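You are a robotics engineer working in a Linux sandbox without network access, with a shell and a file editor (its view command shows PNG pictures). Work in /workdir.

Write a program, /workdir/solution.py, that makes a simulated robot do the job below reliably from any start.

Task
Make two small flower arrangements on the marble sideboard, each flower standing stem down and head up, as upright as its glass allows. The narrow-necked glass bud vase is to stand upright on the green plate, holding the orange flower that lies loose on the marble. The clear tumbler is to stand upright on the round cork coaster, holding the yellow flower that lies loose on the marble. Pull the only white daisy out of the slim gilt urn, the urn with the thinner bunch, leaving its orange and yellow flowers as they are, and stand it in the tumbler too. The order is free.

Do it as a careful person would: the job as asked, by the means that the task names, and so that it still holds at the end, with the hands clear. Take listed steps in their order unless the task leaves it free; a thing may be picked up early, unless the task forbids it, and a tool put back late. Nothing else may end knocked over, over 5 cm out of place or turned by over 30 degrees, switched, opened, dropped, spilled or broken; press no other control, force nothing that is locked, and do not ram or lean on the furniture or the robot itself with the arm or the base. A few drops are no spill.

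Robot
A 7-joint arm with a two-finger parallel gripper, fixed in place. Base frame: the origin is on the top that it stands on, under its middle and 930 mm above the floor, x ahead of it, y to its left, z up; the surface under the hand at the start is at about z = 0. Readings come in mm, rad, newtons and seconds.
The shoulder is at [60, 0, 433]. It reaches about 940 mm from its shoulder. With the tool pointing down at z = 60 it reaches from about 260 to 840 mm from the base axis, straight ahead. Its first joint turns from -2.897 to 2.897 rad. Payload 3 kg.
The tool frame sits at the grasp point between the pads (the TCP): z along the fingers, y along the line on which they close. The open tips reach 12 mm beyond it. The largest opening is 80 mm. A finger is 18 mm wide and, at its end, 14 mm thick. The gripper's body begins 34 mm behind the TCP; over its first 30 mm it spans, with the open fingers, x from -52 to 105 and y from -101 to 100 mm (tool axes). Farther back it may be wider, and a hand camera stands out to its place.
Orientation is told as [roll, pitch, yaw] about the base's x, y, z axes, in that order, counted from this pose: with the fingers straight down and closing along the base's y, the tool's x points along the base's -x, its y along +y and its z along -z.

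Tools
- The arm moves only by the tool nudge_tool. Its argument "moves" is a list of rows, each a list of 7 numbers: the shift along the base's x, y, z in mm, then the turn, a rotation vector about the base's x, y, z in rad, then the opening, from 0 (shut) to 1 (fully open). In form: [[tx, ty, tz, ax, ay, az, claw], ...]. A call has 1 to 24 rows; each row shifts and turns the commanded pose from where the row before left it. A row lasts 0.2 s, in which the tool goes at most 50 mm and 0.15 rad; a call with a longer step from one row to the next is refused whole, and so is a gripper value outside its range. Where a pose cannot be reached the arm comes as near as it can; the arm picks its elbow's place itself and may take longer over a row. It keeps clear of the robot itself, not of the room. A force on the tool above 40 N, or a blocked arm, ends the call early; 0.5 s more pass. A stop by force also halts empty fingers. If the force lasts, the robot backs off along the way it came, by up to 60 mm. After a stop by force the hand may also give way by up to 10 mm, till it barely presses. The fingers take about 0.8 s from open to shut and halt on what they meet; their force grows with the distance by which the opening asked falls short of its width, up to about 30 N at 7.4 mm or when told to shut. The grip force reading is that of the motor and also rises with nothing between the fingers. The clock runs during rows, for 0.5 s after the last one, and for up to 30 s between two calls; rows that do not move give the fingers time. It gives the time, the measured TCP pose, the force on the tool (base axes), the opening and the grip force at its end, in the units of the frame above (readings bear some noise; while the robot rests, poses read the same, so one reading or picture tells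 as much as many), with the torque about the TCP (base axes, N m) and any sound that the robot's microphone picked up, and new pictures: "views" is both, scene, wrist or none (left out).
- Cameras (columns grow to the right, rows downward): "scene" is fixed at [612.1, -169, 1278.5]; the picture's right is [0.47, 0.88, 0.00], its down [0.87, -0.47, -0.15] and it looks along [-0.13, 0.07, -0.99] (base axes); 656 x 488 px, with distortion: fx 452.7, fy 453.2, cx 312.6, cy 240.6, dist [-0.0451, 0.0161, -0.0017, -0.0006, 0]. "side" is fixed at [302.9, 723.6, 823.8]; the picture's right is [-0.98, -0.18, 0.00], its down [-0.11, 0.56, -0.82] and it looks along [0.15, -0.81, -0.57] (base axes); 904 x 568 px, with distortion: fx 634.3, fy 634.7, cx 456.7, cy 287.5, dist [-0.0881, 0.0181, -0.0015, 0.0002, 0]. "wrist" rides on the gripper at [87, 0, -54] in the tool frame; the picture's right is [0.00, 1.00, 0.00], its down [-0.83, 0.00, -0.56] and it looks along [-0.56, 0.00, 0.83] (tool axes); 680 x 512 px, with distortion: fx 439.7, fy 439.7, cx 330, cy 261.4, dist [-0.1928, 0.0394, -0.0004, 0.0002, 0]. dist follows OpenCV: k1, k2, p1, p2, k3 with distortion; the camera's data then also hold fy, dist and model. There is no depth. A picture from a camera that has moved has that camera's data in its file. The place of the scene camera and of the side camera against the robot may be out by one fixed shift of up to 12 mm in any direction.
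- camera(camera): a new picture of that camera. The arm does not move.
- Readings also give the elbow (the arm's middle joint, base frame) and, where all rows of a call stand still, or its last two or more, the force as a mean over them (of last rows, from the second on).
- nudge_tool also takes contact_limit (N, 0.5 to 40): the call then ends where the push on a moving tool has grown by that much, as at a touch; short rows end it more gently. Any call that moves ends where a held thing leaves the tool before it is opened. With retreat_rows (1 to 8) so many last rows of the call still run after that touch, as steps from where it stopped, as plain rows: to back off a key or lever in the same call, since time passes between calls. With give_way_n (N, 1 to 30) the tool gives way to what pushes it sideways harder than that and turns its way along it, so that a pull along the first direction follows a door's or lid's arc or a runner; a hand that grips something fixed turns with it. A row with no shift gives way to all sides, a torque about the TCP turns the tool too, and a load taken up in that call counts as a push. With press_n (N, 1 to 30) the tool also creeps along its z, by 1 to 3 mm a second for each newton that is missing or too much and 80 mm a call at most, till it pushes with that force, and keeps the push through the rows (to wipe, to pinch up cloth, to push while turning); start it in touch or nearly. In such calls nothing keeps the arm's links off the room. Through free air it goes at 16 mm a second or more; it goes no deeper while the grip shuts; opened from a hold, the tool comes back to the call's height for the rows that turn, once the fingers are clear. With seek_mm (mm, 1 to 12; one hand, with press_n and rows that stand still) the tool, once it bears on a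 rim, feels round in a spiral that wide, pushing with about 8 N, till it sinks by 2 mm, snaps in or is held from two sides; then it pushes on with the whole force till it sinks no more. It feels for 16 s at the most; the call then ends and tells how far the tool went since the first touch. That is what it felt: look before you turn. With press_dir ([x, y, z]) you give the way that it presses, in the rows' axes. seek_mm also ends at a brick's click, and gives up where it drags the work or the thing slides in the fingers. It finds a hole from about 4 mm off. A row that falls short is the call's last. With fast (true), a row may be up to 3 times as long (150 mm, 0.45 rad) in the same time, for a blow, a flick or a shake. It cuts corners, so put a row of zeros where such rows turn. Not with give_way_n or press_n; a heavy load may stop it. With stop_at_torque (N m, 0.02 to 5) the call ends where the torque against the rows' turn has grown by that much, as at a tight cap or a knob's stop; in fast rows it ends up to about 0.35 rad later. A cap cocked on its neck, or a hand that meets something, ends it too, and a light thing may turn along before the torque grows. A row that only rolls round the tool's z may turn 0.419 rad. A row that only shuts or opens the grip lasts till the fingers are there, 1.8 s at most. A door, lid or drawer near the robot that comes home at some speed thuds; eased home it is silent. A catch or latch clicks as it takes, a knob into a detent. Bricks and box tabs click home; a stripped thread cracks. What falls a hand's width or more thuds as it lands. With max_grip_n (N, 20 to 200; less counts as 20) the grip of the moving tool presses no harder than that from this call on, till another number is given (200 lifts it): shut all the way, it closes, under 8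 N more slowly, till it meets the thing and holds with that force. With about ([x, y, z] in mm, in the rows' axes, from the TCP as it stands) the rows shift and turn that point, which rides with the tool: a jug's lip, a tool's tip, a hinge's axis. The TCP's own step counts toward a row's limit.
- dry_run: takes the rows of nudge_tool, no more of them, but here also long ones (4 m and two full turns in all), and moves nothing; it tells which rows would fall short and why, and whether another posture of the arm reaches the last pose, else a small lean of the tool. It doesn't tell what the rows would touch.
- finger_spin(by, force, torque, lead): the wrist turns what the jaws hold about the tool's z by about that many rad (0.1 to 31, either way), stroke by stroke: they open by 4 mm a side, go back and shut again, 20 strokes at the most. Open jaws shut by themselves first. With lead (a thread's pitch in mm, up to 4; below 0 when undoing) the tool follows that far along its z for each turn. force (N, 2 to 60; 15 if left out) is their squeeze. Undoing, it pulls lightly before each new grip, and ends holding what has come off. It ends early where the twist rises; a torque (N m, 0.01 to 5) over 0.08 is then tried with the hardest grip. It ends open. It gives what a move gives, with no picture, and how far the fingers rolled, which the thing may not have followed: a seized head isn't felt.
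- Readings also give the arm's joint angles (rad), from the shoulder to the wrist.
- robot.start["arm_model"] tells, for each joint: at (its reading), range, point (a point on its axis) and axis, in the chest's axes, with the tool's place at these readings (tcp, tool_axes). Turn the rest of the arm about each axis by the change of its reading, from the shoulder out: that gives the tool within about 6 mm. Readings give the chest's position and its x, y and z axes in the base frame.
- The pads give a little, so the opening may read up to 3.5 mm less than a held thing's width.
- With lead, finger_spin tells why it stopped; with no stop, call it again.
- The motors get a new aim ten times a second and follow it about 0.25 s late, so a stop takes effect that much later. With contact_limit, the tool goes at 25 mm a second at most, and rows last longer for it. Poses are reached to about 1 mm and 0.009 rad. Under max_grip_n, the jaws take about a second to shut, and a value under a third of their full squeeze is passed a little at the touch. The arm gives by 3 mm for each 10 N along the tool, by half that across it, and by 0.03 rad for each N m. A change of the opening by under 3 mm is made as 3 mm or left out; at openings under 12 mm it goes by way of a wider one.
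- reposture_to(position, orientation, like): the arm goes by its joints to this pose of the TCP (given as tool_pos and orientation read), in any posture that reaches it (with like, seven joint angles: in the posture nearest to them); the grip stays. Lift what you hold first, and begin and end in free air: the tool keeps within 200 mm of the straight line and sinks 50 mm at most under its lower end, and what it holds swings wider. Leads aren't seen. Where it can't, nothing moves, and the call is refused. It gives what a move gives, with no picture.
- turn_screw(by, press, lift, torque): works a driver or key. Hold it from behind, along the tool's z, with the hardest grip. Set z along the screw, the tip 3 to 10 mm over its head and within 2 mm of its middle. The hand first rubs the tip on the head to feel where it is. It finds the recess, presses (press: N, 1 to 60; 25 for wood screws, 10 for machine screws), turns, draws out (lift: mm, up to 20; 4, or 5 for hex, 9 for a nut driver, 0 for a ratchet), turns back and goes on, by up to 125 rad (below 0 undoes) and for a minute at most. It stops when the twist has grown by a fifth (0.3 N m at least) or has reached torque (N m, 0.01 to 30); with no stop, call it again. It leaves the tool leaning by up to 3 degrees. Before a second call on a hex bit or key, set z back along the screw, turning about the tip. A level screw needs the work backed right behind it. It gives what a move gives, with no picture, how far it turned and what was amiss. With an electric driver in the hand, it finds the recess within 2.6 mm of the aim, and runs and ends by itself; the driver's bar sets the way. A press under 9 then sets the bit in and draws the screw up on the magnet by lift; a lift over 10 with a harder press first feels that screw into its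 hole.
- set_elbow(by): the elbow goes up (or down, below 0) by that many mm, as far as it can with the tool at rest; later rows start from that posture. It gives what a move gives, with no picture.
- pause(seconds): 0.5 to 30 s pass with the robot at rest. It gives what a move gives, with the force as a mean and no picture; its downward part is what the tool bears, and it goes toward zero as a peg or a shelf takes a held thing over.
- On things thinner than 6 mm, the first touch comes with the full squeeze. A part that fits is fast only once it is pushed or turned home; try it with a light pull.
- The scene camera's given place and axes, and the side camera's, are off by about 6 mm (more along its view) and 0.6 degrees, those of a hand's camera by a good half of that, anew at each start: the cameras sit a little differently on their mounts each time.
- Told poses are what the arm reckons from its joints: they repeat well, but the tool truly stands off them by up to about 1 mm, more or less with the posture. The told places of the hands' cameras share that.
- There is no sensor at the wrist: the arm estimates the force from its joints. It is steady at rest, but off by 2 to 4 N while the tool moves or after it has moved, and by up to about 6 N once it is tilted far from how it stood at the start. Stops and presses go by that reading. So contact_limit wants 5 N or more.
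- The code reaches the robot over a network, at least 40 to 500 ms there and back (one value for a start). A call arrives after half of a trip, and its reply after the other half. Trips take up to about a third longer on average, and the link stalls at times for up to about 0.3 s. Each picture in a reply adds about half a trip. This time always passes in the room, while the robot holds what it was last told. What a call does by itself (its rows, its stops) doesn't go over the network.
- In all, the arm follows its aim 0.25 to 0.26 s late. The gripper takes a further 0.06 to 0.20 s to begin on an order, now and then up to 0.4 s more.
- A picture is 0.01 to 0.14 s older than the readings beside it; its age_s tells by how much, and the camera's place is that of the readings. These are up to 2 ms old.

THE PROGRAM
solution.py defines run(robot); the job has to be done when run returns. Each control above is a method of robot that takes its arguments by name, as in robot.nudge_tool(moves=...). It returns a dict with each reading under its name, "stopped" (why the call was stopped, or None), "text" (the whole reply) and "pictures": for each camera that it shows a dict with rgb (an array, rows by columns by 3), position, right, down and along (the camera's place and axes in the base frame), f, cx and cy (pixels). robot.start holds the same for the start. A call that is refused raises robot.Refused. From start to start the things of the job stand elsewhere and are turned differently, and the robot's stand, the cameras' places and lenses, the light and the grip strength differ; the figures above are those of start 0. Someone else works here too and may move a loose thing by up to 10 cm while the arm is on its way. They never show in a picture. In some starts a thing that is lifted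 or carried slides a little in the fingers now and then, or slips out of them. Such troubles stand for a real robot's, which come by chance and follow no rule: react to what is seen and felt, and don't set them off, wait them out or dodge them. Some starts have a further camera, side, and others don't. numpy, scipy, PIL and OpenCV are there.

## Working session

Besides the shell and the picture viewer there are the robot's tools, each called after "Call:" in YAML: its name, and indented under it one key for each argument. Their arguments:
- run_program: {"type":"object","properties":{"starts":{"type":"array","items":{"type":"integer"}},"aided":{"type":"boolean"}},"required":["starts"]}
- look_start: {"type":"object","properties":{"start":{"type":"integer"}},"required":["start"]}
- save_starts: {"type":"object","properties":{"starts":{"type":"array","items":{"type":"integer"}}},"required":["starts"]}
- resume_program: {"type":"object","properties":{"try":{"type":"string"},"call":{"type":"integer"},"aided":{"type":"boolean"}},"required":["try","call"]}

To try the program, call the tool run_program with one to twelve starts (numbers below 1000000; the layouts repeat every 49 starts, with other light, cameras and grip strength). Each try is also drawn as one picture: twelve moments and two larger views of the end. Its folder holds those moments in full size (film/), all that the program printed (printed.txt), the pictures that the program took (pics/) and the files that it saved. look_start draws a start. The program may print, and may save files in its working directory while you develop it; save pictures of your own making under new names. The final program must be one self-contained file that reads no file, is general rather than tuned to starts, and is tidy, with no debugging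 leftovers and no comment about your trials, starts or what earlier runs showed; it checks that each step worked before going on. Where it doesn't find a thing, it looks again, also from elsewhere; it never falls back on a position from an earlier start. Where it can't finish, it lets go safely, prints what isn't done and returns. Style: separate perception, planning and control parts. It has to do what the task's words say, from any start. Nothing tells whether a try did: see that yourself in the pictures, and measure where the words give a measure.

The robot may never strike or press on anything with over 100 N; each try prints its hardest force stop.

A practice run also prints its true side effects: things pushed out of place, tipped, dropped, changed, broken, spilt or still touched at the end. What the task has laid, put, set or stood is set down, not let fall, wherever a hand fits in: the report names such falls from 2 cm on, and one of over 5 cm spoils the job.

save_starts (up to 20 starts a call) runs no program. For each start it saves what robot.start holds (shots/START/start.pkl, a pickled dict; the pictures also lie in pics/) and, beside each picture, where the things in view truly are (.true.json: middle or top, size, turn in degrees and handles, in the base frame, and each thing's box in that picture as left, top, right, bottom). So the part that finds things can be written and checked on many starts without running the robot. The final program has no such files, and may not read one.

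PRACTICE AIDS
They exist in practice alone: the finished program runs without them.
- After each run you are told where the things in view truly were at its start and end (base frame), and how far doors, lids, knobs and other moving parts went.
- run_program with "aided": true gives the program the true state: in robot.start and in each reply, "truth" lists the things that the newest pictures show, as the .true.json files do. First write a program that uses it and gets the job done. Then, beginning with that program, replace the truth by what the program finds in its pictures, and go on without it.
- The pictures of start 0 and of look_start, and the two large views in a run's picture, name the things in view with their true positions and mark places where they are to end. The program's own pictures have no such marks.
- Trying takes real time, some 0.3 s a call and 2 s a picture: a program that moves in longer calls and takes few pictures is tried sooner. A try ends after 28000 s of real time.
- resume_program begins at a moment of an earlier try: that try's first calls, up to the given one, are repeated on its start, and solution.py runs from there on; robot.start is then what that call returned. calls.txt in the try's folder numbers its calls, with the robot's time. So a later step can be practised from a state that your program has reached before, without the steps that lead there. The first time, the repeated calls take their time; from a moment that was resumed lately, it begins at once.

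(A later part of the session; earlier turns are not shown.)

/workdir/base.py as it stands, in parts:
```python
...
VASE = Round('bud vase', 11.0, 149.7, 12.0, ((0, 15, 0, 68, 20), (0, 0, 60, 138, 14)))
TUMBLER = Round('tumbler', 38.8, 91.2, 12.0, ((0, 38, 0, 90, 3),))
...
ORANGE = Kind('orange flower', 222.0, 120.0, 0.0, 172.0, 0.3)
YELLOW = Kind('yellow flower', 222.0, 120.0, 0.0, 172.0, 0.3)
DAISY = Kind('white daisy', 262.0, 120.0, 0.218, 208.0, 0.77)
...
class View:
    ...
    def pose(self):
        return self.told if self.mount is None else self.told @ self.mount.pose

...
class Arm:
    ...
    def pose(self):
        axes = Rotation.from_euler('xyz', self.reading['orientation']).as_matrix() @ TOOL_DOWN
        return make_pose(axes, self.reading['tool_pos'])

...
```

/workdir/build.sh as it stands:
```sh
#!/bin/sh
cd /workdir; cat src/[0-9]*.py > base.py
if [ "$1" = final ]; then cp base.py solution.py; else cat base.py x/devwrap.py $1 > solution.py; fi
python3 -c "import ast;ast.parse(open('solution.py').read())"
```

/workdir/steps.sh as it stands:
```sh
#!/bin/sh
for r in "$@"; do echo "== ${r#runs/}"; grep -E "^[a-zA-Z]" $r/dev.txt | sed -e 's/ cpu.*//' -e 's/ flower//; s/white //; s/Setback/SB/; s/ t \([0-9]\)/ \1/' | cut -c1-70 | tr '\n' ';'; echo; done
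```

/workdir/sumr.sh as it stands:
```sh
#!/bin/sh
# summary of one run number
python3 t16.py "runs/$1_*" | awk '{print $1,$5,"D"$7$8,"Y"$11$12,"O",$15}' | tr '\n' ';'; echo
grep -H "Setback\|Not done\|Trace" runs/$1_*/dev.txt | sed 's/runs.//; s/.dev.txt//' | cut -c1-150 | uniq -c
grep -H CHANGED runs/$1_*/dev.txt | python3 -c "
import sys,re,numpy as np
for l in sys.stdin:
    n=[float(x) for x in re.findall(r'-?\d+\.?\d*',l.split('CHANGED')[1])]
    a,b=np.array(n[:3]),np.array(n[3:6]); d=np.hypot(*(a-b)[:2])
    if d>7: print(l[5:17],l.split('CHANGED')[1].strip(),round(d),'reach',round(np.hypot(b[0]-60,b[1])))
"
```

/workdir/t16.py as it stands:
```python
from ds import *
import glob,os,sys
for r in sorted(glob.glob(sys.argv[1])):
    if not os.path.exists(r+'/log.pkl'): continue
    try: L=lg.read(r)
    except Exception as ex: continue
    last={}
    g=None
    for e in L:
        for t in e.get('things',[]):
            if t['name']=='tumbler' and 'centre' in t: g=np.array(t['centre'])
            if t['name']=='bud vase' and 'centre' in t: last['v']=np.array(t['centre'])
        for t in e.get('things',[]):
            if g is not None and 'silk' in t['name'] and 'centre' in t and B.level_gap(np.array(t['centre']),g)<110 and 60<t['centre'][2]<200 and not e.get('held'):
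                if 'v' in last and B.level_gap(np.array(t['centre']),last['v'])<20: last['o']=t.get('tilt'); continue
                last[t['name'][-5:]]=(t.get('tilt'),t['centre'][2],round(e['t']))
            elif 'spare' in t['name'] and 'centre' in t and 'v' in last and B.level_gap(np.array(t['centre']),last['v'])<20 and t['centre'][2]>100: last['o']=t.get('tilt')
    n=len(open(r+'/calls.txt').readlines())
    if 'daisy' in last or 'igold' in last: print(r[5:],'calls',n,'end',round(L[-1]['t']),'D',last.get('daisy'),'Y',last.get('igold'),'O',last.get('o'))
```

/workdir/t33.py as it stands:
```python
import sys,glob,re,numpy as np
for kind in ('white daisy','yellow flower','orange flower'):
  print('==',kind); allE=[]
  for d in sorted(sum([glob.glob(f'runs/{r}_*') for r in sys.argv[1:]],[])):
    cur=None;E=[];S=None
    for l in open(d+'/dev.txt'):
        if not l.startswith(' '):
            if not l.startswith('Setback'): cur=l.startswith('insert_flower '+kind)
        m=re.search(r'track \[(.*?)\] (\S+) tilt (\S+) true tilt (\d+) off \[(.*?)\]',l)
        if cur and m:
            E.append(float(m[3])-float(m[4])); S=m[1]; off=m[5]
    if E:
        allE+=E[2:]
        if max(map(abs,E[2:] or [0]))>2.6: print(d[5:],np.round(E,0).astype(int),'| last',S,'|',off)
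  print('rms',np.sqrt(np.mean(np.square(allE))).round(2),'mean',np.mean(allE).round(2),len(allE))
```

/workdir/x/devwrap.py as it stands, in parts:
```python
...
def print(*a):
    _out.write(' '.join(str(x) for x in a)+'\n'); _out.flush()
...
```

Call:
run_program:
  starts: [100,101,102,103,104,105,106,107,108,109,110,111]
  aided: true

```text
start 100: the program ran to its end; ended at 379 s after 193 calls; force stops 0; side effects: none; picture: runs/041_start100/film.png
truly, at the start (base frame, mm): spare silk marigold middle [364.0, -315.0, 13.0], turned 135.0 degrees; bud vase top [245.0, -445.0, 12.0], turned 155.0 degrees; bud vase middle [245.0, -445.0, 75.0], turned 155.0 degrees; side plate top [588.0, -462.0, 6.0], turned 44.0 degrees; tumbler middle [509.0, -668.0, 46.0], turned -55.0 degrees; coaster top [366.0, -622.0, 6.0], turned 179.0 degrees; silk daisy middle [38.0, -299.0, 319.0], turned 135.0 degrees; tumbler top [509.0, -668.0, 12.0], turned -55.0 degrees; spare silk marigold middle [279.0, -230.0, 13.0], turned 135.0 degrees; silk marigold middle [128.0, -329.0, 289.0], turned 135.0 degrees; silk marigold middle [118.0, -367.0, 288.0], turned 135.0 degrees; silk marigold middle [78.0, -421.0, 282.0], turned 135.0 degrees; silk marigold middle [87.0, -268.0, 278.0], turned 135.0 degrees; silk marigold middle [130.0, -365.0, 251.0], turned 135.0 degrees; silk marigold middle [104.0, -287.0, 251.0], turned 135.0 degrees; silk marigold middle [101.0, -398.0, 251.0], turned 135.0 degrees
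truly, at the end (base frame, mm): spare silk marigold middle [590.0, -463.0, 133.0], turned 16.0 degrees; bud vase top [589.0, -460.0, 18.0], turned 105.0 degrees; bud vase middle [589.0, -460.0, 81.0], turned 105.0 degrees; side plate top [588.0, -462.0, 6.0], turned 44.0 degrees; tumbler middle [366.0, -621.0, 52.0], turned -55.0 degrees; coaster top [367.0, -622.0, 6.0], turned 179.0 degrees; silk daisy middle [292.0, -600.0, 104.0], turned -151.0 degrees; tumbler top [366.0, -621.0, 18.0], turned -55.0 degrees; spare silk marigold middle [376.0, -586.0, 132.0], turned -13.0 degrees; silk marigold middle [128.0, -329.0, 289.0], turned 135.0 degrees; silk marigold middle [118.0, -367.0, 288.0], turned 135.0 degrees; silk marigold middle [87.0, -268.0, 278.0], turned 135.0 degrees; silk marigold middle [9.0, -267.0, 287.0], turned 135.0 degrees; silk marigold middle [78.0, -421.0, 282.0], turned 135.0 degrees; silk marigold middle [104.0, -287.0, 251.0], turned 135.0 degrees; silk marigold middle [35.0, -434.0, 285.0], turned 135.0 degrees
truly, parts that move: crystal drop turns from -50 (shut) to 50 (open) degrees: 0 at the start, 0 to 0 on the way, 0 at the end; silver drawer slides from 0 (shut) to 400 (open) mm: 0 at the start, 0 to 0 on the way, 0 at the end; drawer key turns from 0 (shut) to 90 (open) degrees: -0 at the start, -0 to -0 on the way, -0 at the end; silver drawer ring turns from 0 (shut) to 120 (open) degrees: 0 at the start, 0 to 0 on the way, 0 at the end

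start 101: the program ran to its end; ended at 424 s after 224 calls; force stops 0; side effects: none; picture: runs/041_start101/film.png
truly, at the start (base frame, mm): spare silk marigold middle [380.0, -16.0, 13.0], turned 180.0 degrees; bud vase top [331.0, -206.0, 12.0], turned 82.0 degrees; bud vase middle [331.0, -206.0, 75.0], turned 82.0 degrees; side plate top [704.0, 35.0, 6.0], turned -15.0 degrees; tumbler middle [846.0, -238.0, 46.0], turned 128.0 degrees; coaster top [474.0, -234.0, 6.0], turned -150.0 degrees; silk daisy middle [138.0, -235.0, 319.0], turned -180.0 degrees; tumbler top [846.0, -238.0, 12.0], turned 128.0 degrees; spare silk marigold middle [260.0, -16.0, 13.0], turned 180.0 degrees; silk marigold middle [223.0, -192.0, 289.0], turned -180.0 degrees
truly, at the end (base frame, mm): spare silk marigold middle [703.0, 32.0, 133.0], turned 29.0 degrees; bud vase top [703.0, 35.0, 18.0], turned 161.0 degrees; bud vase middle [703.0, 35.0, 81.0], turned 161.0 degrees; side plate top [704.0, 35.0, 6.0], turned -15.0 degrees; tumbler middle [475.0, -231.0, 52.0], turned 50.0 degrees; coaster top [474.0, -234.0, 6.0], turned -150.0 degrees; silk daisy middle [542.0, -268.0, 103.0], turned 19.0 degrees; tumbler top [475.0, -231.0, 18.0], turned 50.0 degrees; spare silk marigold middle [484.0, -196.0, 132.0], turned -22.0 degrees; silk marigold middle [223.0, -192.0, 289.0], turned -180.0 degrees; silk marigold middle [243.0, -226.0, 288.0], turned 180.0 degrees; silk marigold middle [150.0, -178.0, 278.0], turned 180.0 degrees; silk marigold middle [253.0, -293.0, 282.0], turned -180.0 degrees
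truly, parts that move: silver drawer slides from 0 (shut) to 400 (open) mm: 0 at the start, 0 to 0 on the way, 0 at the end; drawer key turns from 0 (shut) to 90 (open) degrees: -0 at the start, -0 to -0 on the way, -0 at the end; silver drawer ring turns from 0 (shut) to 120 (open) degrees: 0 at the start, 0 to 0 on the way, 0 at the end

start 102: the program ran to its end; ended at 404 s after 220 calls; force stops 0; side effects: none; picture: runs/041_start102/film.png
truly, at the start (base frame, mm): spare silk marigold middle [380.0, -16.0, 13.0], turned 180.0 degrees; bud vase top [341.0, -200.0, 12.0], turned 145.0 degrees; bud vase middle [341.0, -200.0, 75.0], turned 145.0 degrees; side plate top [629.0, 14.0, 6.0], turned 80.0 degrees; tumbler middle [851.0, -24.0, 46.0], turned -92.0 degrees; coaster top [820.0, -184.0, 6.0], turned 4.0 degrees; silk daisy middle [138.0, -235.0, 319.0], turned -180.0 degrees; tumbler top [851.0, -24.0, 12.0], turned -92.0 degrees; spare silk marigold middle [260.0, -16.0, 13.0], turned 180.0 degrees; silk marigold middle [243.0, -226.0, 288.0], turned 180.0 degrees; silk marigold middle [253.0, -293.0, 282.0], turned -180.0 degrees; silk marigold middle [223.0, -192.0, 289.0], turned -180.0 degrees; silk marigold middle [231.0, -332.0, 285.0], turned 180.0 degrees; silk marigold middle [177.0, -357.0, 288.0], turned 180.0 degrees; silk marigold middle [150.0, -178.0, 278.0], turned 180.0 degrees; silk marigold middle [253.0, -261.0, 251.0], turned -180.0 degrees
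truly, at the end (base frame, mm): spare silk marigold middle [626.0, 11.0, 133.0], turned 11.0 degrees; bud vase top [628.0, 13.0, 18.0], turned -165.0 degrees; bud vase middle [628.0, 13.0, 81.0], turned -165.0 degrees; side plate top [629.0, 14.0, 6.0], turned 80.0 degrees; tumbler middle [819.0, -185.0, 52.0], turned -91.0 degrees; coaster top [820.0, -184.0, 6.0], turned 4.0 degrees; silk daisy middle [779.0, -251.0, 103.0], turned -76.0 degrees; tumbler top [819.0, -185.0, 18.0], turned -91.0 degrees; spare silk marigold middle [784.0, -176.0, 132.0], turned 64.0 degrees; silk marigold middle [223.0, -192.0, 289.0], turned -180.0 degrees; silk marigold middle [243.0, -226.0, 288.0], turned 180.0 degrees; silk marigold middle [150.0, -178.0, 278.0], turned 180.0 degrees; silk marigold middle [253.0, -293.0, 282.0], turned -180.0 degrees
truly, parts that move: drawer key turns from 0 (shut) to 90 (open) degrees: -0 at the start, -0 to -0 on the way, -0 at the end; silver drawer ring turns from 0 (shut) to 120 (open) degrees: 0 at the start, 0 to 0 on the way, 0 at the end; silver drawer slides from 0 (shut) to 400 (open) mm: 0 at the start, 0 to 0 on the way, 0 at the end

start 103: the program ran to its end; ended at 452 s after 204 calls; force stops 0; side effects: none; picture: runs/041_start103/film.png
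truly, at the start (base frame, mm): spare silk marigold middle [328.0, -351.0, 13.0], turned 135.0 degrees; bud vase middle [182.0, -450.0, 75.0], turned 45.0 degrees; side plate top [508.0, -469.0, 6.0], turned -180.0 degrees; tumbler middle [473.0, -733.0, 46.0], turned -154.0 degrees; coaster top [281.0, -595.0, 6.0], turned 95.0 degrees; silk daisy middle [3.0, -335.0, 319.0], turned 135.0 degrees; tumbler top [473.0, -733.0, 12.0], turned -154.0 degrees; spare silk marigold middle [243.0, -266.0, 13.0], turned 135.0 degrees
truly, at the end (base frame, mm): spare silk marigold middle [505.0, -470.0, 133.0], turned 1.0 degrees; bud vase top [508.0, -470.0, 18.0], turned 46.0 degrees; bud vase middle [508.0, -470.0, 81.0], turned 46.0 degrees; side plate top [508.0, -469.0, 6.0], turned -180.0 degrees; tumbler middle [288.0, -590.0, 52.0], turned 157.0 degrees; coaster top [283.0, -595.0, 6.0], turned 95.0 degrees; silk daisy middle [213.0, -609.0, 104.0], turned -119.0 degrees; tumbler top [288.0, -590.0, 18.0], turned 157.0 degrees; spare silk marigold middle [288.0, -554.0, 132.0], turned -1.0 degrees; silk marigold middle [92.0, -364.0, 289.0], turned 135.0 degrees; silk marigold middle [51.0, -303.0, 278.0], turned 135.0 degrees; silk marigold middle [83.0, -402.0, 288.0], turned 135.0 degrees; silk marigold middle [-26.0, -303.0, 287.0], turned 135.0 degrees; silk marigold middle [69.0, -322.0, 251.0], turned 135.0 degrees; silk marigold middle [43.0, -456.0, 282.0], turned 135.0 degrees
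truly, parts that move: silver drawer slides from 0 (shut) to 400 (open) mm: 0 at the start, 0 to 0 on the way, 0 at the end; drawer key turns from 0 (shut) to 90 (open) degrees: -0 at the start, -0 to -0 on the way, -0 at the end; silver drawer ring turns from 0 (shut) to 120 (open) degrees: 0 at the start, 0 to 0 on the way, 0 at the end

start 104: the program ran to its end; ended at 379 s after 208 calls; force stops 0; side effects: none; picture: runs/041_start104/film.png
truly, at the start (base frame, mm): spare silk marigold middle [480.0, 34.0, 13.0], turned 180.0 degrees; bud vase middle [587.0, 76.0, 75.0], turned -27.0 degrees; side plate top [817.0, 95.0, 6.0], turned 100.0 degrees; tumbler middle [777.0, -186.0, 46.0], turned 105.0 degrees; coaster top [658.0, -102.0, 6.0], turned -99.0 degrees; silk daisy middle [238.0, -185.0, 319.0], turned -180.0 degrees; tumbler top [777.0, -186.0, 12.0], turned 105.0 degrees; spare silk marigold middle [360.0, 34.0, 13.0], turned 180.0 degrees; silk marigold middle [323.0, -142.0, 289.0], turned -180.0 degrees; silk marigold middle [343.0, -176.0, 288.0], turned 180.0 degrees; silk marigold middle [250.0, -128.0, 278.0], turned 180.0 degrees; silk marigold middle [353.0, -243.0, 282.0], turned -180.0 degrees; silk marigold middle [331.0, -282.0, 285.0], turned 180.0 degrees; silk marigold middle [350.0, -166.0, 251.0], turned 180.0 degrees; silk marigold middle [276.0, -130.0, 251.0], turned 180.0 degrees; silk marigold middle [195.0, -183.0, 287.0], turned -180.0 degrees
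truly, at the end (base frame, mm): spare silk marigold middle [821.0, 95.0, 133.0], turned 54.0 degrees; bud vase top [818.0, 96.0, 18.0], turned -52.0 degrees; bud vase middle [818.0, 96.0, 81.0], turned -52.0 degrees; side plate top [817.0, 95.0, 6.0], turned 100.0 degrees; tumbler middle [657.0, -101.0, 52.0], turned 106.0 degrees; coaster top [658.0, -102.0, 6.0], turned -99.0 degrees; silk daisy middle [632.0, -173.0, 104.0], turned -62.0 degrees; tumbler top [657.0, -101.0, 18.0], turned 106.0 degrees; spare silk marigold middle [633.0, -73.0, 132.0], turned 43.0 degrees; silk marigold middle [323.0, -142.0, 289.0], turned -180.0 degrees; silk marigold middle [343.0, -176.0, 288.0], turned 180.0 degrees; silk marigold middle [250.0, -128.0, 278.0], turned 180.0 degrees; silk marigold middle [195.0, -183.0, 287.0], turned -180.0 degrees; silk marigold middle [353.0, -243.0, 282.0], turned -180.0 degrees; silk marigold middle [276.0, -130.0, 251.0], turned 180.0 degrees; silk marigold middle [331.0, -282.0, 285.0], turned 180.0 degrees
truly, parts that move: crystal drop turns from -50 (shut) to 50 (open) degrees: 0 at the start, 0 to 0 on the way, 0 at the end; silver drawer slides from 0 (shut) to 400 (open) mm: 0 at the start, 0 to 0 on the way, 0 at the end; drawer key turns from 0 (shut) to 90 (open) degrees: -0 at the start, -0 to -0 on the way, -0 at the end; silver drawer ring turns from 0 (shut) to 120 (open) degrees: 0 at the start, 0 to 0 on the way, 0 at the end; candle drawer ring turns from 0 (shut) to 120 (open) degrees: 0 at the start, 0 to 0 on the way, 0 at the end

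start 105: the program ran to its end; ended at 367 s after 196 calls; force stops 0; side effects: none; picture: runs/041_start105/film.png
truly, at the start (base frame, mm): spare silk marigold middle [328.0, -351.0, 13.0], turned 135.0 degrees; bud vase top [176.0, -457.0, 12.0], turned 62.0 degrees; bud vase middle [176.0, -457.0, 75.0], turned 62.0 degrees; side plate top [603.0, -508.0, 6.0], turned -127.0 degrees; tumbler middle [503.0, -714.0, 46.0], turned 149.0 degrees; coaster top [331.0, -618.0, 6.0], turned -98.0 degrees; silk daisy middle [3.0, -335.0, 319.0], turned 135.0 degrees; tumbler top [503.0, -714.0, 12.0], turned 149.0 degrees; spare silk marigold middle [243.0, -266.0, 13.0], turned 135.0 degrees
truly, at the end (base frame, mm): spare silk marigold middle [605.0, -509.0, 133.0], turned 1.0 degrees; bud vase top [603.0, -508.0, 18.0], turned 87.0 degrees; bud vase middle [603.0, -508.0, 81.0], turned 87.0 degrees; side plate top [603.0, -508.0, 6.0], turned -127.0 degrees; tumbler middle [332.0, -618.0, 52.0], turned 147.0 degrees; coaster top [331.0, -618.0, 6.0], turned -98.0 degrees; silk daisy middle [255.0, -618.0, 104.0], turned -133.0 degrees; tumbler top [332.0, -618.0, 18.0], turned 147.0 degrees; spare silk marigold middle [350.0, -587.0, 133.0], turned -29.0 degrees; silk marigold middle [92.0, -364.0, 289.0], turned 135.0 degrees; silk marigold middle [51.0, -303.0, 278.0], turned 135.0 degrees; silk marigold middle [83.0, -402.0, 288.0], turned 135.0 degrees; silk marigold middle [-26.0, -303.0, 287.0], turned 135.0 degrees; silk marigold middle [69.0, -322.0, 251.0], turned 135.0 degrees; silk marigold middle [43.0, -456.0, 282.0], turned 135.0 degrees
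truly, parts that move: silver drawer slides from 0 (shut) to 400 (open) mm: 0 at the start, 0 to 0 on the way, 0 at the end; drawer key turns from 0 (shut) to 90 (open) degrees: -0 at the start, -0 to -0 on the way, -0 at the end; silver drawer ring turns from 0 (shut) to 120 (open) degrees: 0 at the start, 0 to 0 on the way, 0 at the end; candle drawer ring turns from 0 (shut) to 120 (open) degrees: 0 at the start, 0 to 0 on the way, 0 at the end

start 106: the program ran to its end; ended at 443 s after 242 calls; force stops 0; side effects: none; picture: runs/041_start106/film.png
truly, at the start (base frame, mm): spare silk marigold middle [430.0, -16.0, 13.0], turned 180.0 degrees; bud vase top [472.0, -219.0, 12.0], turned -27.0 degrees; bud vase middle [472.0, -219.0, 75.0], turned -27.0 degrees; side plate top [792.0, 7.0, 6.0], turned 19.0 degrees; tumbler middle [891.0, -203.0, 46.0], turned -79.0 degrees; coaster top [697.0, -196.0, 6.0], turned 103.0 degrees; silk daisy middle [188.0, -235.0, 319.0], turned -180.0 degrees; tumbler top [891.0, -203.0, 12.0], turned -79.0 degrees; spare silk marigold middle [310.0, -16.0, 13.0], turned 180.0 degrees; silk marigold middle [281.0, -332.0, 285.0], turned 180.0 degrees; silk marigold middle [303.0, -293.0, 282.0], turned -180.0 degrees; silk marigold middle [293.0, -226.0, 288.0], turned 180.0 degrees; silk marigold middle [227.0, -357.0, 288.0], turned 180.0 degrees; silk marigold middle [273.0, -192.0, 289.0], turned -180.0 degrees; silk marigold middle [168.0, -334.0, 283.0], turned -180.0 degrees; silk marigold middle [142.0, -302.0, 281.0], turned 180.0 degrees
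truly, at the end (base frame, mm): spare silk marigold middle [793.0, 7.0, 133.0], turned 44.0 degrees; bud vase top [791.0, 7.0, 18.0], turned -107.0 degrees; bud vase middle [791.0, 7.0, 81.0], turned -107.0 degrees; side plate top [792.0, 7.0, 6.0], turned 19.0 degrees; tumbler middle [693.0, -189.0, 52.0], turned -106.0 degrees; coaster top [696.0, -195.0, 6.0], turned 103.0 degrees; silk daisy middle [624.0, -225.0, 103.0], turned -105.0 degrees; tumbler top [693.0, -189.0, 18.0], turned -106.0 degrees; spare silk marigold middle [674.0, -159.0, 132.0], turned 122.0 degrees; silk marigold middle [273.0, -192.0, 289.0], turned -180.0 degrees; silk marigold middle [293.0, -226.0, 288.0], turned 180.0 degrees; silk marigold middle [200.0, -178.0, 278.0], turned 180.0 degrees; silk marigold middle [303.0, -293.0, 282.0], turned -180.0 degrees
truly, parts that move: silver drawer slides from 0 (shut) to 400 (open) mm: 0 at the start, 0 to 0 on the way, 0 at the end; drawer key turns from 0 (shut) to 90 (open) degrees: -0 at the start, -0 to -0 on the way, -0 at the end; silver drawer ring turns from 0 (shut) to 120 (open) degrees: 0 at the start, 0 to 0 on the way, 0 at the end; candle drawer ring turns from 0 (shut) to 120 (open) degrees: 0 at the start, 0 to 0 on the way, 0 at the end

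start 107: the program ran to its end; ended at 387 s after 205 calls; force stops 0; side effects: none; picture: runs/041_start107/film.png
truly, at the start (base frame, mm): spare silk marigold middle [328.0, -351.0, 13.0], turned 135.0 degrees; bud vase top [149.0, -462.0, 12.0], turned 144.0 degrees; bud vase middle [149.0, -462.0, 75.0], turned 144.0 degrees; side plate top [523.0, -445.0, 6.0], turned -76.0 degrees; tumbler middle [598.0, -676.0, 46.0], turned 84.0 degrees; coaster top [361.0, -597.0, 6.0], turned -134.0 degrees; silk daisy middle [3.0, -335.0, 319.0], turned 135.0 degrees; tumbler top [598.0, -676.0, 12.0], turned 84.0 degrees; spare silk marigold middle [243.0, -266.0, 13.0], turned 135.0 degrees; silk marigold middle [83.0, -402.0, 288.0], turned 135.0 degrees; silk marigold middle [43.0, -456.0, 282.0], turned 135.0 degrees; silk marigold middle [92.0, -364.0, 289.0], turned 135.0 degrees; silk marigold middle [-1.0, -469.0, 285.0], turned 135.0 degrees; silk marigold middle [-56.0, -449.0, 288.0], turned 135.0 degrees; silk marigold middle [51.0, -303.0, 278.0], turned 135.0 degrees; silk marigold middle [65.0, -434.0, 251.0], turned 135.0 degrees
truly, at the end (base frame, mm): spare silk marigold middle [531.0, -442.0, 133.0], turned -14.0 degrees; bud vase top [528.0, -442.0, 18.0], turned 178.0 degrees; bud vase middle [528.0, -442.0, 81.0], turned 178.0 degrees; side plate top [523.0, -445.0, 6.0], turned -76.0 degrees; tumbler middle [359.0, -595.0, 52.0], turned 57.0 degrees; coaster top [360.0, -597.0, 6.0], turned -134.0 degrees; silk daisy middle [284.0, -613.0, 104.0], turned -119.0 degrees; tumbler top [359.0, -595.0, 18.0], turned 57.0 degrees; spare silk marigold middle [361.0, -560.0, 132.0], turned 2.0 degrees; silk marigold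 middle [92.0, -364.0, 289.0], turned 135.0 degrees; silk marigold middle [51.0, -303.0, 278.0], turned 135.0 degrees; silk marigold middle [83.0, -402.0, 288.0], turned 135.0 degrees; silk marigold middle [-26.0, -303.0, 287.0], turned 135.0 degrees; silk marigold middle [69.0, -322.0, 251.0], turned 135.0 degrees; silk marigold middle [43.0, -456.0, 282.0], turned 135.0 degrees
truly, parts that move: crystal drop turns from -50 (shut) to 50 (open) degrees: 0 at the start, 0 to 0 on the way, 0 at the end; silver drawer slides from 0 (shut) to 400 (open) mm: 0 at the start, 0 to 0 on the way, 0 at the end; drawer key turns from 0 (shut) to 90 (open) degrees: -0 at the start, -0 to -0 on the way, -0 at the end; silver drawer ring turns from 0 (shut) to 120 (open) degrees: 0 at the start, 0 to 0 on the way, 0 at the end

start 108: the program ran to its end; ended at 423 s after 207 calls; force stops 0; side effects: none; picture: runs/041_start108/film.png
truly, at the start (base frame, mm): spare silk marigold middle [328.0, -280.0, 13.0], turned 135.0 degrees; bud vase top [307.0, -413.0, 12.0], turned 149.0 degrees; bud vase middle [307.0, -413.0, 75.0], turned 149.0 degrees; side plate top [549.0, -464.0, 6.0], turned 130.0 degrees; tumbler middle [467.0, -732.0, 46.0], turned -34.0 degrees; coaster top [382.0, -584.0, 6.0], turned 0.0 degrees; silk daisy middle [3.0, -264.0, 319.0], turned 135.0 degrees; tumbler top [467.0, -732.0, 12.0], turned -34.0 degrees; spare silk marigold middle [243.0, -195.0, 13.0], turned 135.0 degrees; silk marigold middle [83.0, -332.0, 288.0], turned 135.0 degrees; silk marigold middle [43.0, -386.0, 282.0], turned 135.0 degrees; silk marigold middle [92.0, -293.0, 289.0], turned 135.0 degrees; silk marigold middle [95.0, -330.0,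 251.0], turned 135.0 degrees; silk marigold middle [65.0, -363.0, 251.0], turned 135.0 degrees; silk marigold middle [-1.0, -398.0, 285.0], turned 135.0 degrees; silk marigold middle [51.0, -232.0, 278.0], turned 135.0 degrees
truly, at the end (base frame, mm): spare silk marigold middle [549.0, -467.0, 133.0], turned 15.0 degrees; bud vase top [547.0, -464.0, 18.0], turned 149.0 degrees; bud vase middle [547.0, -464.0, 81.0], turned 149.0 degrees; side plate top [549.0, -464.0, 6.0], turned 130.0 degrees; tumbler middle [381.0, -587.0, 52.0], turned -111.0 degrees; coaster top [382.0, -585.0, 6.0], turned 0.0 degrees; silk daisy middle [307.0, -607.0, 103.0], turned -119.0 degrees; tumbler top [381.0, -587.0, 18.0], turned -111.0 degrees; spare silk marigold middle [382.0, -623.0, 132.0], turned 1.0 degrees; silk marigold middle [92.0, -293.0, 289.0], turned 135.0 degrees; silk marigold middle [83.0, -332.0, 288.0], turned 135.0 degrees; silk marigold middle [51.0, -232.0, 278.0], turned 135.0 degrees; silk marigold middle [43.0, -386.0, 282.0], turned 135.0 degrees; silk marigold middle [-26.0, -232.0, 287.0], turned 135.0 degrees; silk marigold middle [-1.0, -398.0, 285.0], turned 135.0 degrees; silk marigold middle [69.0, -252.0, 251.0], turned 135.0 degrees
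truly, parts that move: silver drawer slides from 0 (shut) to 400 (open) mm: 0 at the start, 0 to 0 on the way, 0 at the end; drawer key turns from 0 (shut) to 90 (open) degrees: -0 at the start, -0 to -0 on the way, -0 at the end; silver drawer ring turns from 0 (shut) to 120 (open) degrees: 0 at the start, 0 to 0 on the way, 0 at the end

start 109: the program ran to its end; ended at 418 s after 202 calls; force stops 0; side effects: none; picture: runs/041_start109/film.png
truly, at the start (base frame, mm): spare silk marigold middle [328.0, -351.0, 13.0], turned 135.0 degrees; bud vase top [221.0, -532.0, 12.0], turned 156.0 degrees; bud vase middle [221.0, -532.0, 75.0], turned 156.0 degrees; side plate top [472.0, -441.0, 6.0], turned -131.0 degrees; tumbler middle [624.0, -559.0, 46.0], turned -61.0 degrees; coaster top [322.0, -651.0, 6.0], turned -128.0 degrees; silk daisy middle [3.0, -335.0, 319.0], turned 135.0 degrees; tumbler top [624.0, -559.0, 12.0], turned -61.0 degrees; spare silk marigold middle [243.0, -266.0, 13.0], turned 135.0 degrees; silk marigold middle [-56.0, -449.0, 288.0], turned 135.0 degrees; silk marigold middle [-1.0, -469.0, 285.0], turned 135.0 degrees; silk marigold middle [-82.0, -390.0, 283.0], turned 135.0 degrees; silk marigold middle [43.0, -456.0, 282.0], turned 135.0 degrees; silk marigold middle [83.0, -402.0, 288.0], turned 135.0 degrees; silk marigold middle [-78.0, -349.0, 281.0], turned 135.0 degrees; silk marigold middle [-26.0, -303.0, 287.0], turned 135.0 degrees
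truly, at the end (base frame, mm): spare silk marigold middle [472.0, -439.0, 133.0], turned -51.0 degrees; bud vase top [470.0, -441.0, 18.0], turned 157.0 degrees; bud vase middle [470.0, -441.0, 81.0], turned 157.0 degrees; side plate top [472.0, -441.0, 6.0], turned -131.0 degrees; tumbler middle [322.0, -648.0, 52.0], turned -139.0 degrees; coaster top [323.0, -650.0, 6.0], turned -128.0 degrees; silk daisy middle [245.0, -646.0, 104.0], turned -135.0 degrees; tumbler top [322.0, -648.0, 18.0], turned -139.0 degrees; spare silk marigold middle [320.0, -612.0, 132.0], turned -3.0 degrees; silk marigold middle [92.0, -364.0, 289.0], turned 135.0 degrees; silk marigold middle [51.0, -303.0, 278.0], turned 135.0 degrees; silk marigold middle [83.0, -402.0, 288.0], turned 135.0 degrees; silk marigold middle [-26.0, -303.0, 287.0], turned 135.0 degrees; silk marigold middle [69.0, -322.0, 251.0], turned 135.0 degrees; silk marigold middle [43.0, -456.0, 282.0], turned 135.0 degrees
truly, parts that move: crystal drop turns from -50 (shut) to 50 (open) degrees: 0 at the start, 0 to 0 on the way, 0 at the end; drawer key turns from 0 (shut) to 90 (open) degrees: -0 at the start, -0 to -0 on the way, -0 at the end; silver drawer slides from 0 (shut) to 400 (open) mm: 0 at the start, 0 to 0 on the way, 0 at the end; silver drawer ring turns from 0 (shut) to 120 (open) degrees: 0 at the start, 0 to 0 on the way, 0 at the end

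start 110: the program ran to its end; ended at 434 s after 233 calls; force stops 0; side effects: none; picture: runs/041_start110/film.png
truly, at the start (base frame, mm): spare silk marigold middle [430.0, -16.0, 13.0], turned 180.0 degrees; bud vase middle [467.0, -194.0, 75.0], turned 25.0 degrees; side plate top [787.0, 10.0, 6.0], turned -83.0 degrees; tumbler middle [810.0, -190.0, 46.0], turned -160.0 degrees; coaster top [600.0, -122.0, 6.0], turned 0.0 degrees; silk daisy middle [188.0, -235.0, 319.0], turned -180.0 degrees; tumbler top [810.0, -190.0, 12.0], turned -160.0 degrees; spare silk marigold middle [310.0, -16.0, 13.0], turned 180.0 degrees; silk marigold middle [303.0, -293.0, 282.0], turned -180.0 degrees; silk marigold middle [293.0, -226.0, 288.0], turned 180.0 degrees; silk marigold middle [281.0, -332.0, 285.0], turned 180.0 degrees; silk marigold middle [273.0, -192.0, 289.0], turned -180.0 degrees; silk marigold middle [299.0, -319.0, 254.0], turned -180.0 degrees; silk marigold middle [303.0, -261.0, 251.0], turned -180.0 degrees; silk marigold middle [227.0, -357.0, 288.0], turned 180.0 degrees; silk marigold middle [300.0, -216.0, 251.0], turned 180.0 degrees
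truly, at the end (base frame, mm): spare silk marigold middle [787.0, 9.0, 133.0], turned 13.0 degrees; bud vase top [785.0, 7.0, 18.0], turned 50.0 degrees; bud vase middle [785.0, 7.0, 81.0], turned 50.0 degrees; side plate top [787.0, 10.0, 6.0], turned -83.0 degrees; tumbler middle [600.0, -123.0, 52.0], turned -162.0 degrees; coaster top [599.0, -122.0, 6.0], turned 0.0 degrees; silk daisy middle [561.0, -189.0, 104.0], turned -71.0 degrees; tumbler top [600.0, -123.0, 18.0], turned -162.0 degrees; spare silk marigold middle [581.0, -92.0, 132.0], turned 29.0 degrees; silk marigold middle [273.0, -192.0, 289.0], turned -180.0 degrees; silk marigold middle [293.0, -226.0, 288.0], turned 180.0 degrees; silk marigold middle [200.0, -178.0, 278.0], turned 180.0 degrees; silk marigold middle [303.0, -293.0, 282.0], turned -180.0 degrees; silk marigold middle [226.0, -180.0, 251.0], turned 180.0 degrees
truly, parts that move: drawer key turns from 0 (shut) to 90 (open) degrees: -0 at the start, -0 to -0 on the way, -0 at the end; silver drawer ring turns from 0 (shut) to 120 (open) degrees: 0 at the start, 0 to 0 on the way, 0 at the end

start 111: the program ran to its end; ended at 415 s after 224 calls; force stops 0; side effects: none; picture: runs/041_start111/film.png
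truly, at the start (base frame, mm): spare silk marigold middle [380.0, -16.0, 13.0], turned 180.0 degrees; bud vase top [359.0, -216.0, 12.0], turned -118.0 degrees; bud vase middle [359.0, -216.0, 75.0], turned -118.0 degrees; side plate top [620.0, 27.0, 6.0], turned -59.0 degrees; tumbler middle [810.0, -225.0, 46.0], turned -34.0 degrees; coaster top [597.0, -232.0, 6.0], turned 70.0 degrees; silk daisy middle [138.0, -235.0, 319.0], turned -180.0 degrees; tumbler top [810.0, -225.0, 12.0], turned -34.0 degrees; spare silk marigold middle [260.0, -16.0, 13.0], turned 180.0 degrees; silk marigold middle [223.0, -192.0, 289.0], turned -180.0 degrees; silk marigold middle [243.0, -226.0, 288.0], turned 180.0 degrees; silk marigold middle [250.0, -216.0, 251.0], turned 180.0 degrees
truly, at the end (base frame, mm): spare silk marigold middle [619.0, 23.0, 133.0], turned 11.0 degrees; bud vase top [620.0, 25.0, 18.0], turned 132.0 degrees; bud vase middle [620.0, 25.0, 81.0], turned 132.0 degrees; side plate top [620.0, 27.0, 6.0], turned -59.0 degrees; tumbler middle [598.0, -233.0, 52.0], turned -35.0 degrees; coaster top [597.0, -232.0, 6.0], turned 70.0 degrees; silk daisy middle [531.0, -271.0, 104.0], turned -103.0 degrees; tumbler top [598.0, -233.0, 18.0], turned -35.0 degrees; spare silk marigold middle [580.0, -201.0, 132.0], turned 18.0 degrees; silk marigold middle [223.0, -192.0, 289.0], turned -180.0 degrees; silk marigold middle [243.0, -226.0, 288.0], turned 180.0 degrees; silk marigold middle [150.0, -178.0, 278.0], turned 180.0 degrees; silk marigold middle [253.0, -293.0, 282.0], turned -180.0 degrees
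truly, parts that move: silver drawer slides from 0 (shut) to 400 (open) mm: 0 at the start, 0 to 0 on the way, 0 at the end; drawer key turns from 0 (shut) to 90 (open) degrees: -0 at the start, -0 to -0 on the way, -0 at the end; silver drawer ring turns from 0 (shut) to 120 (open) degrees: 0 at the start, 0 to 0 on the way, 0 at the end
```

```bash
cd /workdir; ./sumr.sh 041; python3 t33.py 041; for s in 103 106; do ./steps.sh runs/041_start$s; done
```

```text
041_start100 373 D(39,104.0, Y(3,132.0, O 2;041_start101 410 D(40,103.0, Y(3,132.0, O 3;041_start102 396 D(40,103.0, Y(3,132.0, O 2;041_start103 442 D(40,104.0, Y(3,132.0, O 4;041_start104 370 D(39,104.0, Y(4,132.0, O 2;041_start105 360 D(39,104.0, Y(3,133.0, O 2;041_start106 438 D(40,103.0, Y(3,132.0, O 2;041_start107 380 D(39,104.0, Y(3,132.0, O 2;041_start108 415 D(40,103.0, Y(3,132.0, O 1;041_start109 412 D(39,104.0, Y(3,132.0, O 2;041_start110 429 D(39,104.0, Y(3,132.0, O 2;041_start111 400 D(39,104.0, Y(3,132.0, O 3;
      1 041_start104:Setback: the tumbler has moved.
      1 041_start109:Setback: the tumbler has moved.
      1 041_start110:Setback: the tumbler has moved.
041_start104 tumbler [ 777. -186.   46.] -> [ 745. -253.   46.] 0 74 reach 730
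041_start109 tumbler [ 624. -559.   46.] -> [ 705. -605.   46.] 0 93 reach 884
041_start110 tumbler [ 810. -190.   46.] -> [ 725. -212.   46.] 0 88 reach 698
== white daisy
041_start107 [0 4 4 3 3 2 2 3 3 1] | last  -0.1   0.2 -17.6   0.4  -2.6 | 35.   9.9  6.7
041_start108 [0 4 4 4 4 3 3 3 1 1 0] | last  -1.3   0.  -18.7   0.8  -1.  | 36.4  7.4  7.4
rms 1.69 mean 0.89 62
== yellow flower
rms 0.45 mean 0.09 58
== orange flower
rms 0.42 mean 0.01 54
== 041_start103
search  1;pick_glass tumbler 15;place_glass tumbler 61;pick_glass bud vase 76;place_glass bud vase 112;inspect tumbler 129;pick_flower daisy 138;insert_flower daisy 178;inspect tumbler 222;pick_flower yellow 235;insert_flower yellow 265;inspect tumbler 317;inspect bud vase 330;pick_flower orange 342;insert_flower orange 366;inspect tumbler 412;inspect bud vase 425;go_to_lookout  442;Both arrangements are made.;END 451.6;
== 041_start106
search  1;pick_glass tumbler 14;place_glass tumbler 53;pick_glass bud vase 66;place_glass bud vase 94;inspect tumbler 109;pick_flower daisy 119;insert_flower daisy 152;inspect tumbler 180;pick_flower yellow 189;insert_flower yellow 216;inspect tumbler 260;pick_flower yellow 270;insert_flower yellow 299;inspect tumbler 338;inspect bud vase 348;pick_flower orange 358;insert_flower orange 379;inspect tumbler 417;inspect bud vase 428;go_to_lookout  438;Both arrangements are made.;END 442.6;
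```

```bash
cd /workdir && cat > x/slip.py <<'E'

# induced loss of a held thing, to exercise the recovery paths
class _Slippy:
    def __init__(s,robot,plan): s.r=robot; s.start=robot.start; s.Refused=robot.Refused; s.plan=dict(plan); s.n=Counter()
    def due(s):
        j=_J[0]; h=j and j.layout.held
        if not h or h not in s.plan: return False
        s.n[h]+=1
        return s.n[h]==s.plan[h]
    def lose(s):
        print('# LOSE',_J[0].layout.held.name,'at',_J[0].arm.pose[:3,3])
        s.r.nudge_tool(moves=[[0.]*6+[0.55]]*6,views='none'); r=dict(s.r.nudge_tool(moves=[[0.]*7]*5,views='none')); r['stopped']='the held thing left the tool'; return r
    def nudge_tool(s,moves,**k):
        if np.abs(np.array(moves)[:,:6]).max()>0 and s.due():
            s.r.nudge_tool(moves=moves[:max(1,len(moves)//2)] if len(moves)>8 else moves,**k); return s.lose()
        return s.r.nudge_tool(moves=moves,**k)
    def reposture_to(s,**k):
        r=s.r.reposture_to(**k)
        return s.lose() if s.due() else r
_run=run
def run(robot):
    k=int(abs(robot.start['pictures']['scene']['position'][0])*10)
    plans=[{TUMBLER:1,YELLOW:1,DAISY:5},{VASE:2,ORANGE:2,DAISY:2},{TUMBLER:2,YELLOW:4,ORANGE:7},{VASE:1,DAISY:8,YELLOW:7}]
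    print('# plan',k%4,{t.name:n for t,n in plans[k%4].items()})
    _run(_Slippy(robot,plans[k%4]))
E
./build.sh x/slip.py
```

```text
(no output)
```

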